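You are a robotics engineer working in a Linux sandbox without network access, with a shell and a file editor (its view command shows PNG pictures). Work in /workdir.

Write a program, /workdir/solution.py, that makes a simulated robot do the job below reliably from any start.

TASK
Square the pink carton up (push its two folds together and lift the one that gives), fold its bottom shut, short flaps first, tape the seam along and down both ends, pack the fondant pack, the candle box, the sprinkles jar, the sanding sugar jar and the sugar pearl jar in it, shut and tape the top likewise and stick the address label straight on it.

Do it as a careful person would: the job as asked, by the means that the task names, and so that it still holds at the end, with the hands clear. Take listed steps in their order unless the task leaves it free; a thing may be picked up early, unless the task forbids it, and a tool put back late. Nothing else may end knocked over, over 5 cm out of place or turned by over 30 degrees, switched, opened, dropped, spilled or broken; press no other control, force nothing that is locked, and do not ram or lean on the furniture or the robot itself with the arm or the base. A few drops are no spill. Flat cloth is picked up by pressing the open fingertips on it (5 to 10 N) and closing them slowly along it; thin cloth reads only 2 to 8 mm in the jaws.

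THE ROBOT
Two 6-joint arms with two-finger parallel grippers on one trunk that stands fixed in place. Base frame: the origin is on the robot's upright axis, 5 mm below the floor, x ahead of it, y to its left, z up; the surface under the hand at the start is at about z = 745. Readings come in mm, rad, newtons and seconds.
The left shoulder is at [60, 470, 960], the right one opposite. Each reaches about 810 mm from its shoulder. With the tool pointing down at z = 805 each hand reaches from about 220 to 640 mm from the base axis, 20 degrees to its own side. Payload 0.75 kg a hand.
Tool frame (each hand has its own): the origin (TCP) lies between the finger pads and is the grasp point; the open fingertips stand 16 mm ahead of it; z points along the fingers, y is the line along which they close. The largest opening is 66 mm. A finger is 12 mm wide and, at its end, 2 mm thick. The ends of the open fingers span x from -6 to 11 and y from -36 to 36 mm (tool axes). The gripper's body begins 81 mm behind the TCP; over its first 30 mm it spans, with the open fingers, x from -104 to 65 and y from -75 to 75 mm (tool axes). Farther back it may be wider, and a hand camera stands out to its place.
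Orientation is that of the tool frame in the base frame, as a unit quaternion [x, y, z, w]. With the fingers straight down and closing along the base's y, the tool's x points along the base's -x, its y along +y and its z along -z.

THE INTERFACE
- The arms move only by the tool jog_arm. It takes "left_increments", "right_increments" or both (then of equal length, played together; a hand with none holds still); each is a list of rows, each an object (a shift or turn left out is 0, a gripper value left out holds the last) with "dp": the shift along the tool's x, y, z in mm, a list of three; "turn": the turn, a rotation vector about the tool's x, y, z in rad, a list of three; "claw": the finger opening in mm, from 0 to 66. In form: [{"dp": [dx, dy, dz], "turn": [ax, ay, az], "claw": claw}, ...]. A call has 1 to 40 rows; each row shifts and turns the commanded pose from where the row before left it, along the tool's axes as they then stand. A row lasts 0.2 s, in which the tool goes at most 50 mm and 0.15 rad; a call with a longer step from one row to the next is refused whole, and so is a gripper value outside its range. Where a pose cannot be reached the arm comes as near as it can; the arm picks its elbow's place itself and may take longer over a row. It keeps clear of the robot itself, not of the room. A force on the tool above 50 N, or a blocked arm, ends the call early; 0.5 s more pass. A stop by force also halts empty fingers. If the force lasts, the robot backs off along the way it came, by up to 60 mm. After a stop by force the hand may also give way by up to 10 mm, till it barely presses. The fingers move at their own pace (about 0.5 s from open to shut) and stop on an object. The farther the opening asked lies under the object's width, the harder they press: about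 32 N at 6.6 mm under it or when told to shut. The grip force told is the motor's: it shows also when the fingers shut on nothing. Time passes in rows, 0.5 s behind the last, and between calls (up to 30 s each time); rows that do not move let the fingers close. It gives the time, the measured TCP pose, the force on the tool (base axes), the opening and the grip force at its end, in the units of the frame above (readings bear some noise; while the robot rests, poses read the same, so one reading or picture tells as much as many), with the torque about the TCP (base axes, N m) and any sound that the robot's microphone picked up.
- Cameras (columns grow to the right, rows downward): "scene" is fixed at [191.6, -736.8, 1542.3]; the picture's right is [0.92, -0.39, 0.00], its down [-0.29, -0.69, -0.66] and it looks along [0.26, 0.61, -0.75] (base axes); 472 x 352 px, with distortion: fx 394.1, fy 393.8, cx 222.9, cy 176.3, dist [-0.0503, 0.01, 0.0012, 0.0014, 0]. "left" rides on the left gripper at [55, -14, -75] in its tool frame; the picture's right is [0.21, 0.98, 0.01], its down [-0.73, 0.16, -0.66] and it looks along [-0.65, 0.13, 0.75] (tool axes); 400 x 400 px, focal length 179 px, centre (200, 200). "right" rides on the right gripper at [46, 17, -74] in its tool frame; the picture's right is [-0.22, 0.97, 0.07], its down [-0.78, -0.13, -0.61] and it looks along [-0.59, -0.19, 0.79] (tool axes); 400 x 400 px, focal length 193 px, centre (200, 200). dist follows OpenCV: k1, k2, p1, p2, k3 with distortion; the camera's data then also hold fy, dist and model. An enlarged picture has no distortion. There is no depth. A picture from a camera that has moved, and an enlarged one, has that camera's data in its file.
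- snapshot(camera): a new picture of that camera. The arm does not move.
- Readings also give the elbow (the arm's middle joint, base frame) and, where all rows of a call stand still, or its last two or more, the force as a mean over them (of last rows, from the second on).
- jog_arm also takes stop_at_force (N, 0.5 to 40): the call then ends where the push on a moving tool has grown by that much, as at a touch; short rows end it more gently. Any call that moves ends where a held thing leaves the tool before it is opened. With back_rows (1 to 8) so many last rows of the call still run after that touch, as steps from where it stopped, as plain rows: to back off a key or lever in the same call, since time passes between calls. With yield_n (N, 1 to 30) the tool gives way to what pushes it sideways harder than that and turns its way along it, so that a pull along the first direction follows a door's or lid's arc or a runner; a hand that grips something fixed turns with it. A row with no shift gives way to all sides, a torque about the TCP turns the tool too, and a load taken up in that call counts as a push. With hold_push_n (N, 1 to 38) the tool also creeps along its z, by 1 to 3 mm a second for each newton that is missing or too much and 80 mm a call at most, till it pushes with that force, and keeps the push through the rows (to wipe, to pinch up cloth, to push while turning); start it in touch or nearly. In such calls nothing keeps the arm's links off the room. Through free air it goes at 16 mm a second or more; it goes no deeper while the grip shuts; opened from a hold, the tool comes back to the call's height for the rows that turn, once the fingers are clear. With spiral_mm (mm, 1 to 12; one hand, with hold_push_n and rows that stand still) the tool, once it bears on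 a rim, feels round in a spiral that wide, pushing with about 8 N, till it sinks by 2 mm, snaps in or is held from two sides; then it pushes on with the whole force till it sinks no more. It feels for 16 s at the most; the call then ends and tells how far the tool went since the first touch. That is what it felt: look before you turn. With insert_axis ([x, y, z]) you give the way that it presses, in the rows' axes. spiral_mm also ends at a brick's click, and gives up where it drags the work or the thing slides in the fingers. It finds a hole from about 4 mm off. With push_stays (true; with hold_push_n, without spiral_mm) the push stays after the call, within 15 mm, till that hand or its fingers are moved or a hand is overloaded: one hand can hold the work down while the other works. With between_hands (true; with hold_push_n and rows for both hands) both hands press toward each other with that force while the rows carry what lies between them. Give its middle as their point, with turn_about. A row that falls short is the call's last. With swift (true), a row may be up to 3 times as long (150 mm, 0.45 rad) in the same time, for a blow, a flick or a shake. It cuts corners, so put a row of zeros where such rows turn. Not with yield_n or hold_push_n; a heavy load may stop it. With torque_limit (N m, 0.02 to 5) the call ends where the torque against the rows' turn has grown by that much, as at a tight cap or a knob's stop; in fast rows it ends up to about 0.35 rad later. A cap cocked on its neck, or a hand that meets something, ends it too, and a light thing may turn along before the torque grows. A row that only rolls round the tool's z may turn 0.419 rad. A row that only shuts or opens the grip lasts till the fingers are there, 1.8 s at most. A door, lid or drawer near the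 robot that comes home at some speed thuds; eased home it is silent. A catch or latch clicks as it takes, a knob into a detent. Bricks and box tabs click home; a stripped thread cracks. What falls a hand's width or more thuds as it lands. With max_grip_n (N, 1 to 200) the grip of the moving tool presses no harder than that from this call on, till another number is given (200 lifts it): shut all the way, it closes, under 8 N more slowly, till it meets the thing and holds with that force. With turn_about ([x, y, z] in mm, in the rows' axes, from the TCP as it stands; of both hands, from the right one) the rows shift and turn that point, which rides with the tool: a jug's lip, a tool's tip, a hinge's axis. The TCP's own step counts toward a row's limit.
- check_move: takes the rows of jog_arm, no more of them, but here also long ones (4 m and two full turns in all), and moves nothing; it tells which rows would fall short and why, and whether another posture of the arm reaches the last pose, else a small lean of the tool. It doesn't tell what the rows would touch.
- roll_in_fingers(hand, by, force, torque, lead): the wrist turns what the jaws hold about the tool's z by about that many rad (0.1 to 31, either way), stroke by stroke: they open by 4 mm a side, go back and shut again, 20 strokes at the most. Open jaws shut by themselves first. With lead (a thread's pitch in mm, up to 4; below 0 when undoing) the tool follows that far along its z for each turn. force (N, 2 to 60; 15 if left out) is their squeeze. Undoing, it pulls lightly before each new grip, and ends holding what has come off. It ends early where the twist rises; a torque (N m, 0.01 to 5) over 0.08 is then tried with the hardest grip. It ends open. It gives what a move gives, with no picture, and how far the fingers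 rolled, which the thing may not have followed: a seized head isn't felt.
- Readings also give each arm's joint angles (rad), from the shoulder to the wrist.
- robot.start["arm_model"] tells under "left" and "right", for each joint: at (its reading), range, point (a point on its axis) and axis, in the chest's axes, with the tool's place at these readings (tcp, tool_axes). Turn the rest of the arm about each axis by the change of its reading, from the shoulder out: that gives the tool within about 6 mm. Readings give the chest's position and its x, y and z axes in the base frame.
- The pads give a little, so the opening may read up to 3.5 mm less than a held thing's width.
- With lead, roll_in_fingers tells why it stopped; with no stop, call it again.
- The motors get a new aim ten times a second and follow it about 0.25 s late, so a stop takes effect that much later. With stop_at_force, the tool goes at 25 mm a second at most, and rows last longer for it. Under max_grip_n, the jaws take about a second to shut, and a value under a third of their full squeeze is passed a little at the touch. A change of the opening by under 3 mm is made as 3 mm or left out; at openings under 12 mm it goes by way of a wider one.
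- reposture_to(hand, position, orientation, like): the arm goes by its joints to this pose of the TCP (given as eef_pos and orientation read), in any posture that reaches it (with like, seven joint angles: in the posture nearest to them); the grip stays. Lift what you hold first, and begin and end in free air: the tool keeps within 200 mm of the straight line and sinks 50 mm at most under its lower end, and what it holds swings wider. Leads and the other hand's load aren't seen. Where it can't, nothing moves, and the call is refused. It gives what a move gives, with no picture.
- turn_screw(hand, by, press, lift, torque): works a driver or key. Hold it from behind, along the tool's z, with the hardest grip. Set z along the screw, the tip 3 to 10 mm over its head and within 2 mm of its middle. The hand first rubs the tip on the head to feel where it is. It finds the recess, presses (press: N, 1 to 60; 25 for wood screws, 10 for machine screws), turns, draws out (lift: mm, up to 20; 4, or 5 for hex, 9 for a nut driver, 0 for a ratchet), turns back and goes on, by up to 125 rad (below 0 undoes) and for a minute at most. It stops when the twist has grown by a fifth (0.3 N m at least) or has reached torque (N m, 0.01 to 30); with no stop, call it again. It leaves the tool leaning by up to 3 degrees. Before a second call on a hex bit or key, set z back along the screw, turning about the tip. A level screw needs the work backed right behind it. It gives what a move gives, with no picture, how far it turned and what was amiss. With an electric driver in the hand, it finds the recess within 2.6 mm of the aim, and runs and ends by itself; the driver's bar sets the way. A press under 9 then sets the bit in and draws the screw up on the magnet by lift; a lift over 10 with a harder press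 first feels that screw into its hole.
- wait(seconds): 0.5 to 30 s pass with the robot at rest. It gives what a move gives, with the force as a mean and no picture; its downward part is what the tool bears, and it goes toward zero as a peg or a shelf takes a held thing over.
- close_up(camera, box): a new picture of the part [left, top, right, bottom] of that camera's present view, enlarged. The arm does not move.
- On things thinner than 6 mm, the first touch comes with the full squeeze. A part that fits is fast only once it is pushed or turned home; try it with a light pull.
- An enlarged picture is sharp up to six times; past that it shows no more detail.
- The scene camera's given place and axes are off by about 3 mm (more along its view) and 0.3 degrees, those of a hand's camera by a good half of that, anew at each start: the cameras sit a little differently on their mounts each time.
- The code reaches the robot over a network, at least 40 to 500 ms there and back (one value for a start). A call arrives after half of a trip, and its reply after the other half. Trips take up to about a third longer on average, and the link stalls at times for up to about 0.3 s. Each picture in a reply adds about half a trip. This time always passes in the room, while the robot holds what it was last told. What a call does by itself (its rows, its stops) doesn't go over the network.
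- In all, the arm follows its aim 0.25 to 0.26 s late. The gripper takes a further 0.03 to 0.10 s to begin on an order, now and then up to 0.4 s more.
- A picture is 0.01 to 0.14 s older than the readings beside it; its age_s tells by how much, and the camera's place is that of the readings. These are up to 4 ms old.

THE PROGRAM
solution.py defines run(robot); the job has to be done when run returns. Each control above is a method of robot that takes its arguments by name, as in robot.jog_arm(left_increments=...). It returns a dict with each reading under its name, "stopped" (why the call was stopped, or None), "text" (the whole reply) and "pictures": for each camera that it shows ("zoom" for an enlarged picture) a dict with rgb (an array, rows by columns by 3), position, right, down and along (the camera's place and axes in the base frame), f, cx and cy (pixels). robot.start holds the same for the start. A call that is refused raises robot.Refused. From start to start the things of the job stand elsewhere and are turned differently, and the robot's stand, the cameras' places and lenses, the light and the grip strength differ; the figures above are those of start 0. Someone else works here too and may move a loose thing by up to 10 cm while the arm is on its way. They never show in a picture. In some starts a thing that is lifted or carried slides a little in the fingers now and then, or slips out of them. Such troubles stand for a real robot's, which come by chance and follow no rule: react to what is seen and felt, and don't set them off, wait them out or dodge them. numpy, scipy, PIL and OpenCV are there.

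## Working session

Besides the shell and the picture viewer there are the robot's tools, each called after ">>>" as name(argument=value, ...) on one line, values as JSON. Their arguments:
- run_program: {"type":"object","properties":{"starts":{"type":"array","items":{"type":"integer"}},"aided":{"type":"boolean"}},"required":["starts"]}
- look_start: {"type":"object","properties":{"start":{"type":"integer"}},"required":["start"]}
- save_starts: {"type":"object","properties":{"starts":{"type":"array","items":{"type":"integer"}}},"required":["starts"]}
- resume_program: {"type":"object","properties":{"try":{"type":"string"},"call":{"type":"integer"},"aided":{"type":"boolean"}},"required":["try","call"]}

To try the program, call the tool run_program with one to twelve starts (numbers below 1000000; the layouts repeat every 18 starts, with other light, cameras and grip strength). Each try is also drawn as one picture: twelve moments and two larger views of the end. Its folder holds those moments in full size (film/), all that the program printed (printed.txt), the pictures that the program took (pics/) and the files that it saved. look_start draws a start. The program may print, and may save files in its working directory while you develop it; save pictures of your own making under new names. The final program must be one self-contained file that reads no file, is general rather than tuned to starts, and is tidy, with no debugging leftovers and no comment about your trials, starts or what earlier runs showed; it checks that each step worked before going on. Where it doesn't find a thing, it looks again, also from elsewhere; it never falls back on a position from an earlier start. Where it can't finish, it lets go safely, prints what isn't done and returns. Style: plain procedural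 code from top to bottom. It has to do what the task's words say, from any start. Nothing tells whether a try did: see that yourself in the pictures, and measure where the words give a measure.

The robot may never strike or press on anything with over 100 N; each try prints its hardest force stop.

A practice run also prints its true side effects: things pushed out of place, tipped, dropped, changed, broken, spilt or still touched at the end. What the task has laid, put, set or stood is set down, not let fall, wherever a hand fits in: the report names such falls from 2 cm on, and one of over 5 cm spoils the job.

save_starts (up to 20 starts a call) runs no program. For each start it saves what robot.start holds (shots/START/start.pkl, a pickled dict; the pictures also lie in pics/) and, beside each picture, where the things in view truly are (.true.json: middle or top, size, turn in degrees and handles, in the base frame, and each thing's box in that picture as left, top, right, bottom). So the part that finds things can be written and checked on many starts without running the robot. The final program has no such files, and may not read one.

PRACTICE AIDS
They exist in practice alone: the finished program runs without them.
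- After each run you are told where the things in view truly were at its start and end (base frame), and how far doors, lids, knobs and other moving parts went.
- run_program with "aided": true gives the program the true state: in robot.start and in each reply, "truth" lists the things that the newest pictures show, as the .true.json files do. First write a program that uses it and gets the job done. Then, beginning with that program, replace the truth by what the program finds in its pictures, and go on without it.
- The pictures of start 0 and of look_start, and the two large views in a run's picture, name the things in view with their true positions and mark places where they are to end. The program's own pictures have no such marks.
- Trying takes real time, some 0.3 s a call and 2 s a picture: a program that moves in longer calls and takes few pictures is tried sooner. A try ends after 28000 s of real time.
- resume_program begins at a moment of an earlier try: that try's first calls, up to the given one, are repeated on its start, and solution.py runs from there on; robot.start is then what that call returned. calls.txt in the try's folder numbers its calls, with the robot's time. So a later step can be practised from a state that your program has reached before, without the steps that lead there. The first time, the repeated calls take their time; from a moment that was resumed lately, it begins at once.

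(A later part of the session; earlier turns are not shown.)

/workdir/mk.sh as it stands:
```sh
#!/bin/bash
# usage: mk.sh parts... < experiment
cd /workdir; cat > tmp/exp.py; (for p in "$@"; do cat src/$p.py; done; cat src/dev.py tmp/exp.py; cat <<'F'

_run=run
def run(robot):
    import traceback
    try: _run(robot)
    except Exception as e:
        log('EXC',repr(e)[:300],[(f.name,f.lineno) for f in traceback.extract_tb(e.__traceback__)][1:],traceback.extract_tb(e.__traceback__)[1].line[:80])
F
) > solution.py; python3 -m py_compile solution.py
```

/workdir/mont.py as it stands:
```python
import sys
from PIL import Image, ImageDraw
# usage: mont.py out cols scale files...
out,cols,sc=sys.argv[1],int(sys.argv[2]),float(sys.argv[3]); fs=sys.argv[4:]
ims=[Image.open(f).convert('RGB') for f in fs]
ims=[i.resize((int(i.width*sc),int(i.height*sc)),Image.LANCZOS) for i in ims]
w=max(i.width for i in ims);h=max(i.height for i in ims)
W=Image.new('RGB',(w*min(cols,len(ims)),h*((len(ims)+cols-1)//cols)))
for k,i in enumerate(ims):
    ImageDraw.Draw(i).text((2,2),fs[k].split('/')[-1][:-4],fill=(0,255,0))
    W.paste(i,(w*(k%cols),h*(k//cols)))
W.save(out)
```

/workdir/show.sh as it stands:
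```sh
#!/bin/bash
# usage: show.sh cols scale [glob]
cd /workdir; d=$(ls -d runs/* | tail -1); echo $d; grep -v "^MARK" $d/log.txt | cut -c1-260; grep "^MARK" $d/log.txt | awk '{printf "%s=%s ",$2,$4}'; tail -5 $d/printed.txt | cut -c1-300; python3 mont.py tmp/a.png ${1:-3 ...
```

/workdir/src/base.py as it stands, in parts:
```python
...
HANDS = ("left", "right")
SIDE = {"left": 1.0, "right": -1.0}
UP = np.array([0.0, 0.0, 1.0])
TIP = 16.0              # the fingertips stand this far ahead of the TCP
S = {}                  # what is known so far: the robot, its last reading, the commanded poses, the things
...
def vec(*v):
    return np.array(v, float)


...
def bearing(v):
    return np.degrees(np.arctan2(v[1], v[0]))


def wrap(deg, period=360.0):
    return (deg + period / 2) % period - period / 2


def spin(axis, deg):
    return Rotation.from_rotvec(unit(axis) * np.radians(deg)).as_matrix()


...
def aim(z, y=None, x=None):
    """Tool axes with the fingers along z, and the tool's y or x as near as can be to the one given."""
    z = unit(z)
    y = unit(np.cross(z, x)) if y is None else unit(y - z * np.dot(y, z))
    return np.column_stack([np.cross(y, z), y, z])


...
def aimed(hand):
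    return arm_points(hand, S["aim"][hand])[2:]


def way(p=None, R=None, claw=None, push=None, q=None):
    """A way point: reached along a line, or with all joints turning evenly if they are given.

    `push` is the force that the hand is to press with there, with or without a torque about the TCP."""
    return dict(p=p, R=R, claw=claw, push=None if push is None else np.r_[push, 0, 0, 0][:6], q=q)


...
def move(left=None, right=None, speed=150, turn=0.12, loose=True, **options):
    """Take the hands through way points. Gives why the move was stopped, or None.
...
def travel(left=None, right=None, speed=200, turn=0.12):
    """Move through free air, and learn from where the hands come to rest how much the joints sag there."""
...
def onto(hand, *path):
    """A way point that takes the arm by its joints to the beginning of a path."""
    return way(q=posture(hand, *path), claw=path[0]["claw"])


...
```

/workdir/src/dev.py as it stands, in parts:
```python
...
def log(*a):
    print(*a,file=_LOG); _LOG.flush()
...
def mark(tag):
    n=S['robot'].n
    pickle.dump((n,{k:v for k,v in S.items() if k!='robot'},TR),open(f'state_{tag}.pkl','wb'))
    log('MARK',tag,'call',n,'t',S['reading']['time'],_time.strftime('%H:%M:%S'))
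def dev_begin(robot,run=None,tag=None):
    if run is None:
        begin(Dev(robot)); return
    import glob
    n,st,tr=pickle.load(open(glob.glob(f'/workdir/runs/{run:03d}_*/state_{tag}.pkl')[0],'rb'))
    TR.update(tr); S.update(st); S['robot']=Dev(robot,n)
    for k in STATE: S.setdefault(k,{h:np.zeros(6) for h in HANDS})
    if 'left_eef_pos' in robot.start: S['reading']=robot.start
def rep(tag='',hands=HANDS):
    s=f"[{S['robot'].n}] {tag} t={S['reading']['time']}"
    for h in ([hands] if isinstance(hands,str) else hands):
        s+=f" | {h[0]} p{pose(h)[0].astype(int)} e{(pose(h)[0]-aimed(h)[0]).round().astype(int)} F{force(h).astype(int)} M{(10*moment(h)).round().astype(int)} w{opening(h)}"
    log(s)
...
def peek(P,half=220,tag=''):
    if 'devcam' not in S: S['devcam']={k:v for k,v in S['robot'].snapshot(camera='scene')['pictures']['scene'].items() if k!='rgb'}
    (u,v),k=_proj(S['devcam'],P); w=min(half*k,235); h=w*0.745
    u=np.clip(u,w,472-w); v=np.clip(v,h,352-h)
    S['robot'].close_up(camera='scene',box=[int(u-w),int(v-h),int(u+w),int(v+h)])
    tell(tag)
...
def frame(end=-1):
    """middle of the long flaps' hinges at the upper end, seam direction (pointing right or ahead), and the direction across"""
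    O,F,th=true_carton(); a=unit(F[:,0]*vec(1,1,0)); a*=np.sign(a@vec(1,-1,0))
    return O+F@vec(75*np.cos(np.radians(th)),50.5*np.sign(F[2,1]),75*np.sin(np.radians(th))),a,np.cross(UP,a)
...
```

View /workdir/tmp/a.png

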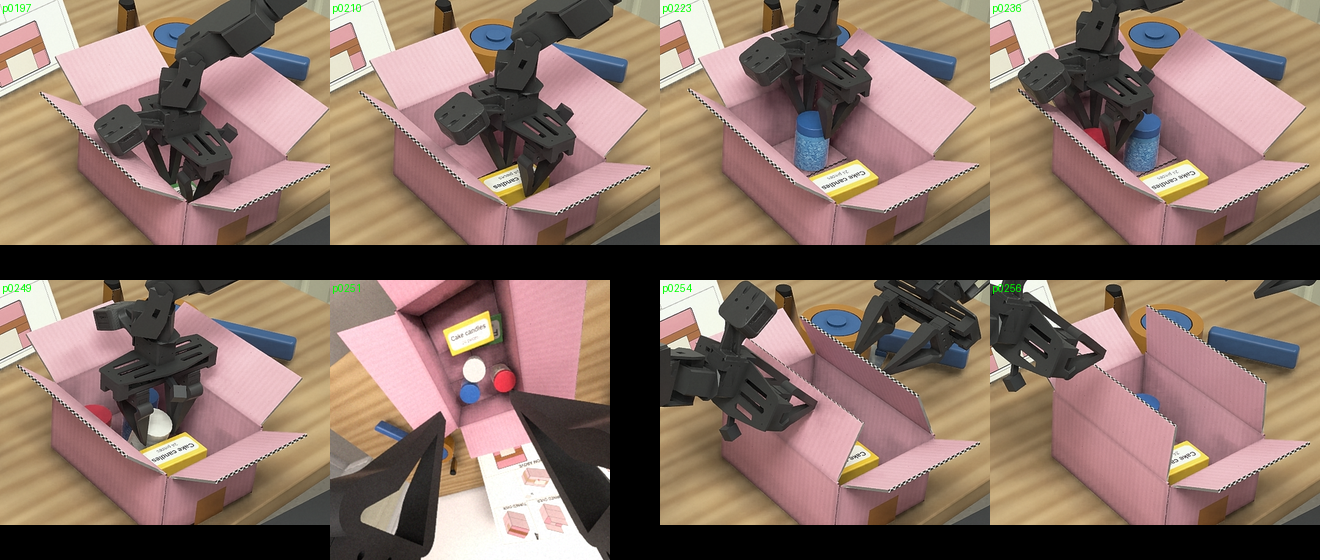

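```bash
cd /workdir; cp tmp/exp.py tmp/pack.py; ./mk.sh base <<'E'
def run(robot):
    dev_begin(robot,52,'packed'); T=S['T']; robot=S['robot']
    C,a,m=frame()
    def erect(h,t,f=0,r=55):
        o=SIDE[h]*m; R=aim(-o-.45*UP,x=-UP); s,c=np.sin(np.radians(t)),np.cos(np.radians(t))
        return way(C+(78+r*s+2*c)*o+(r*c-3*s)*UP-TIP*R[:,2],R,50,push=-f*o)
    w={h:[erect(h,*k) for k in ((75,0,100),(55,1),(25,3),(-3,4))] for h in HANDS}
    travel(**{h:[onto(h,dict(w[h][0],p=w[h][0]['p']+90*UP),*w[h]),w[h][0]] for h in HANDS}); move(**w,speed=60,max_grip_n=200); rep(); peek(C,200)
    move(**{h:[erect(h,30),way(erect(h,50)['p']+90*UP+(h=='left')*130*m)] for h in HANDS}); peek(C,200); mark('erect')
    def turn(o,by):
        C,a,m=frame(); o=m*np.sign(m@o); e=np.cross(UP,o)
        R=aim(.6*e-UP,x=-e); p=C+76.5*o-20*e+48*UP; C1=vec(405,-180,C[2])
        swing=[way(C+(C1-C)*t+spin(UP,by*t)@(p-C)+2*UP,spin(UP,by*t)@R) for t in np.linspace(0,1,6)]
        travel(right=onto('right',way(p+60*UP,R,50),*swing)); move(right=[way(p,R),way(claw=0),way()]); rep('','right')
        move(right=swing,speed=80,turn=.08); rep('','right'); peek(C,220)
    turn(-m,100); p,R=aimed('right'); move(right=[way(claw=40),way(p+70*UP)]); peek(C,220); mark('across')
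    C,a,m=frame(); C=C-3*UP
    def tip(h,r,z,roll,claw,f=0,d=30):
        e=SIDE[h]*a; R=aim(e*np.cos(np.radians(27))-np.sin(np.radians(27))*UP,x=-UP); s=np.sign(R[:,1]@m); R=spin(R[:,2],-SIDE[h]*roll)@R
        return way(C+(r-110)*e-d*m+z*UP-R@vec(0,s*(claw/2+1),16),R,claw,push=-f*UP)
    arc=lambda h,t,f,r=48:tip(h,r*np.sin(np.radians(t))-3*np.cos(np.radians(t)),r*np.cos(np.radians(t))+3*np.sin(np.radians(t)),20,66,f,42)
    w={h:[arc(h,*t) for t in ((-75,0,100),(-60,0),(-20,0),(20,0),(50,2),(75,4),(97,9))] for h in HANDS}
    lock={h:[tip(h,*k) for k in ((47,-4,50,66,10),(47,-6,75,58,11),(47,-7,90,48,12),(47,-7,90,38,12),(40,2,90,46,0),(-30,18,90,46,0))] for h in HANDS}
    travel(**{h:onto(h,dict(w[h][0],p=w[h][0]['p']+90*UP),*w[h],*lock[h]) for h in HANDS}); travel(**{h:w[h][0] for h in HANDS})
    log(S['aim']); move(**w,speed=60); rep(); peek(C,200); mark('short')
    move(**{h:lock[h][:4] for h in HANDS},speed=40); rep(); peek(C,200)
    move(**{h:lock[h][4:] for h in HANDS},speed=60); rep(); peek(C,200); mark('locked')
    travel(left=way(aimed('left')[0]+vec(0,100,60)),right=way(aimed('right')[0]+vec(0,-30,130)))
    turn(m,wrap(-10-bearing(a)+90,180)-90); mark('turned')
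E
python3 dry.py 52 251
```

```text
EXC Failed('the left arm does not reach [ 189. -261.  969.]') [('run', 469), ('onto', 333), ('posture', 325)] travel(**{h:onto(h,dict(w[h][0],p=w[h][0]['p']+90*UP),*w[h],*lock[h]) for h in H
```

>>> resume_program(try="052_start6", call=251, aided=true)

```text
start 6: the program ran to its end; ended at 545 s after 20 calls; force stops 0; side effects: none; picture: runs/053_start6/film.png
truly, at the start (base frame, mm): pink carton middle [432.0, -75.0, 740.0], turned -91.0 degrees; fondant pack middle [306.0, 216.0, 754.0], turned 5.0 degrees; pink carton inside top [387.0, -74.0, 817.0], turned -91.0 degrees; candle box middle [445.0, 245.0, 751.0], turned 86.0 degrees; sprinkles jar middle [333.0, 128.0, 772.0], turned -109.0 degrees; sanding sugar jar middle [458.0, 92.0, 772.0], turned 113.0 degrees; sugar pearl jar middle [368.0, 320.0, 772.0], turned 46.0 degrees; address label middle [582.0, 206.0, 813.0], turned -80.0 degrees; pink carton left bottom flap middle [348.0, -38.0, 747.0], turned to 0.0 degrees (shut 90.0, open 0.0); pink carton front bottom flap middle [343.0, -73.0, 740.0], turned to 0.0 degrees (shut 90.0, open 0.0); pink carton back bottom flap middle [339.0, -223.0, 749.0], turned to 0.0 degrees (shut 90.0, open 0.0); pink carton left wall middle [433.0, -40.0, 747.0], turned to 2.0 degrees (shut 90.0, open 0.0); pink carton back wall middle [428.0, -225.0, 749.0], turned to 178.0 degrees (shut 90.0, open 0.0); pink carton left top flap middle [518.0, -42.0, 747.0], turned to 0.0 degrees (shut 90.0, open 0.0); pink carton front top flap middle [521.0, -78.0, 740.0], turned to 0.0 degrees (shut 90.0, open 0.0); label feeder middle [608.0, 210.0, 776.0], turned -80.0 degrees
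truly, at the end (base frame, mm): pink carton middle [482.0, 39.0, 791.0], turned -60.0 degrees; address label middle [582.0, 206.0, 813.0], turned -80.0 degrees; pink carton left top flap middle [378.0, 69.0, 860.0], turned to 54.2 degrees (shut 90.0, open 0.0); pink carton back top flap middle [357.0, -40.0, 879.0], turned to 7.8 degrees (shut 90.0, open 0.0); pink carton left wall middle [361.0, 95.0, 791.0], turned to 87.4 degrees (shut 90.0, open 0.0); pink carton front top flap middle [487.0, 42.0, 879.0], turned to -9.4 degrees (shut 90.0, open 0.0); pink carton back wall middle [352.0, -43.0, 791.0], turned to 92.6 degrees (shut 90.0, open 0.0); pink carton right top flap middle [453.0, -66.0, 839.0], turned to 87.5 degrees (shut 90.0, open 0.0); pink carton left bottom flap middle [382.0, 63.0, 744.0], turned to 89.7 degrees (shut 90.0, open 0.0); pink carton back bottom flap middle [385.0, -24.0, 740.0], turned to 90.0 degrees (shut 90.0, open 0.0); pink carton front bottom flap middle [449.0, 20.0, 740.0], turned to 90.0 degrees (shut 90.0, open 0.0); pink carton right wall middle [473.0, -99.0, 791.0], turned to 87.4 degrees (shut 90.0, open 0.0); pink carton right bottom flap middle [452.0, -66.0, 744.0], turned to 89.7 degrees (shut 90.0, open 0.0); blue tape gun middle [597.0, -419.0, 767.0], turned 31.0 degrees; label feeder middle [608.0, 210.0, 776.0], turned -80.0 degrees
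truly, parts that move: pink carton left bottom flap turns from 90 (shut) to 0 (open) degrees: 0 at the start, 0 to 89.8 on the way, 89.7 at the end; pink carton front bottom flap turns from 90 (shut) to 0 (open) degrees: 0 at the start, 0 to 90.1 on the way, 90 at the end; pink carton back bottom flap turns from 90 (shut) to 0 (open) degrees: 0 at the start, 0 to 90.1 on the way, 90 at the end; pink carton left wall turns from 90 (shut) to 0 (open) degrees: 2 at the start, 2 to 87.4 on the way, 87.4 at the end; pink carton back wall turns from 90 (shut) to 0 (open) degrees: 178 at the start, 92.6 to 178 on the way, 92.6 at the end; pink carton left top flap turns from 90 (shut) to 0 (open) degrees: 0 at the start, -57.4 to 100.8 on the way, 54.2 at the end; pink carton front top flap turns from 90 (shut) to 0 (open) degrees: 0 at the start, -52.7 to 11 on the way, -9.4 at the end; pink carton right top flap turns from 90 (shut) to 0 (open) degrees: -61.5 at the start, -61.5 to 100.3 on the way, 87.5 at the end
```

```bash
cd /workdir; ./show.sh 4 0.7 | sed 's/.bf=90 //g; s/.w=[0-9]* //g' | cut -c1-170
```

```text
runs/053_start6
[253]  t=508.2 | l p[ 399 -103  903] e[-7 -7  1] F[-8 14  2] M[0 0 0] w51.4 | r p[ 398 -273  905] e[-7  7  3] F[ 2 -2 -5] M[0 0 2] w49.4
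[254]  TRUE btf=8 ftf=11 ltf=-57 rtf=-61 carton:[ 409 -265  791] y180 t90 inside:[ 409 -188  746] y180 tNone
[256]  TRUE btf=-13 ftf=-9 ltf=-57 rtf=-61 carton:[ 409 -265  791] y180 t90 inside:[ 409 -188  746] y180 tNone
[258]  t=519.9 | r p[ 384 -261  886] e[-1  3 -2] F[0 2 3] M[0 0 0] w2.7
[259]  t=525.9 | r p[ 480 -190  884] e[-3 -4 -7] F[-9 -4  0] M[ 2  0 -3] w2.5
[260]  TRUE btf=-13 ftf=-2 ltf=-57 rtf=-61 carton:[ 474 -156  791] y-80 t90 inside:[ 398 -168  746] y-80 tNone
[262]  TRUE btf=-13 ftf=-9 ltf=-57 rtf=-61 carton:[ 474 -156  791] y-80 t90 inside:[ 398 -168  746] y-80 tNone
{'left': array([ 0.9,  0.4,  2.2,  2.3,  0.6, -2.3]), 'right': array([-0.3,  0.4,  2.1,  0.9,  1.4, -2.2])}
[265]  t=536.7 | l p[ 326 -110  849] e[12  3 -3] F[-4 11 16] M[ 8 -5  3] w65.0 | r p[ 337 -256  853] e[ 0 -3  0] F[-3 -4 14] M[-1 -3 -2] w65.0
[266]  TRUE btf=-13 ltf=100 rtf=100 carton:[ 479 -152  791] y-82 t90 inside:[ 403 -162  746] y-82 tNone
[267]  t=541.0 | l p[ 365 -108  856] e[8 0 0] F[  4 -10  15] M[ 0  2 -4] w37.9 | r p[ 378 -243  856] e[-2  0  0] F[-3  0 11] M[-2  2  2] w36.3
[268]  TRUE btf=63 ltf=94 rtf=96 carton:[ 473 -148  791] y-80 t90 inside:[ 397 -161  746] y-80 tNone
[269]  t=543.6 | l p[344 -33 880] e[-1  1 -5] F[ 6 -9 -6] M[ 0 -1  0] w46.8 | r p[ 392 -318  890] e[ 0 -1  6] F[ 0  0 -5] M[ 0 -2 -1] w46.3
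[270]  TRUE btf=31 ftf=-9 ltf=81 rtf=88 carton:[476 -54 791] y-73 t90 inside:[403 -76 746] y-73 tNone
EXC Failed('the right arm does not reach [493.  19. 949.]') [('run', 474), ('turn', 459), ('onto', 333), ('posture', 325)] turn(m,wrap(-10-bearing(a)+90,180)-90); mark('t
erect=256 across=262 short=266 locked=270 
```

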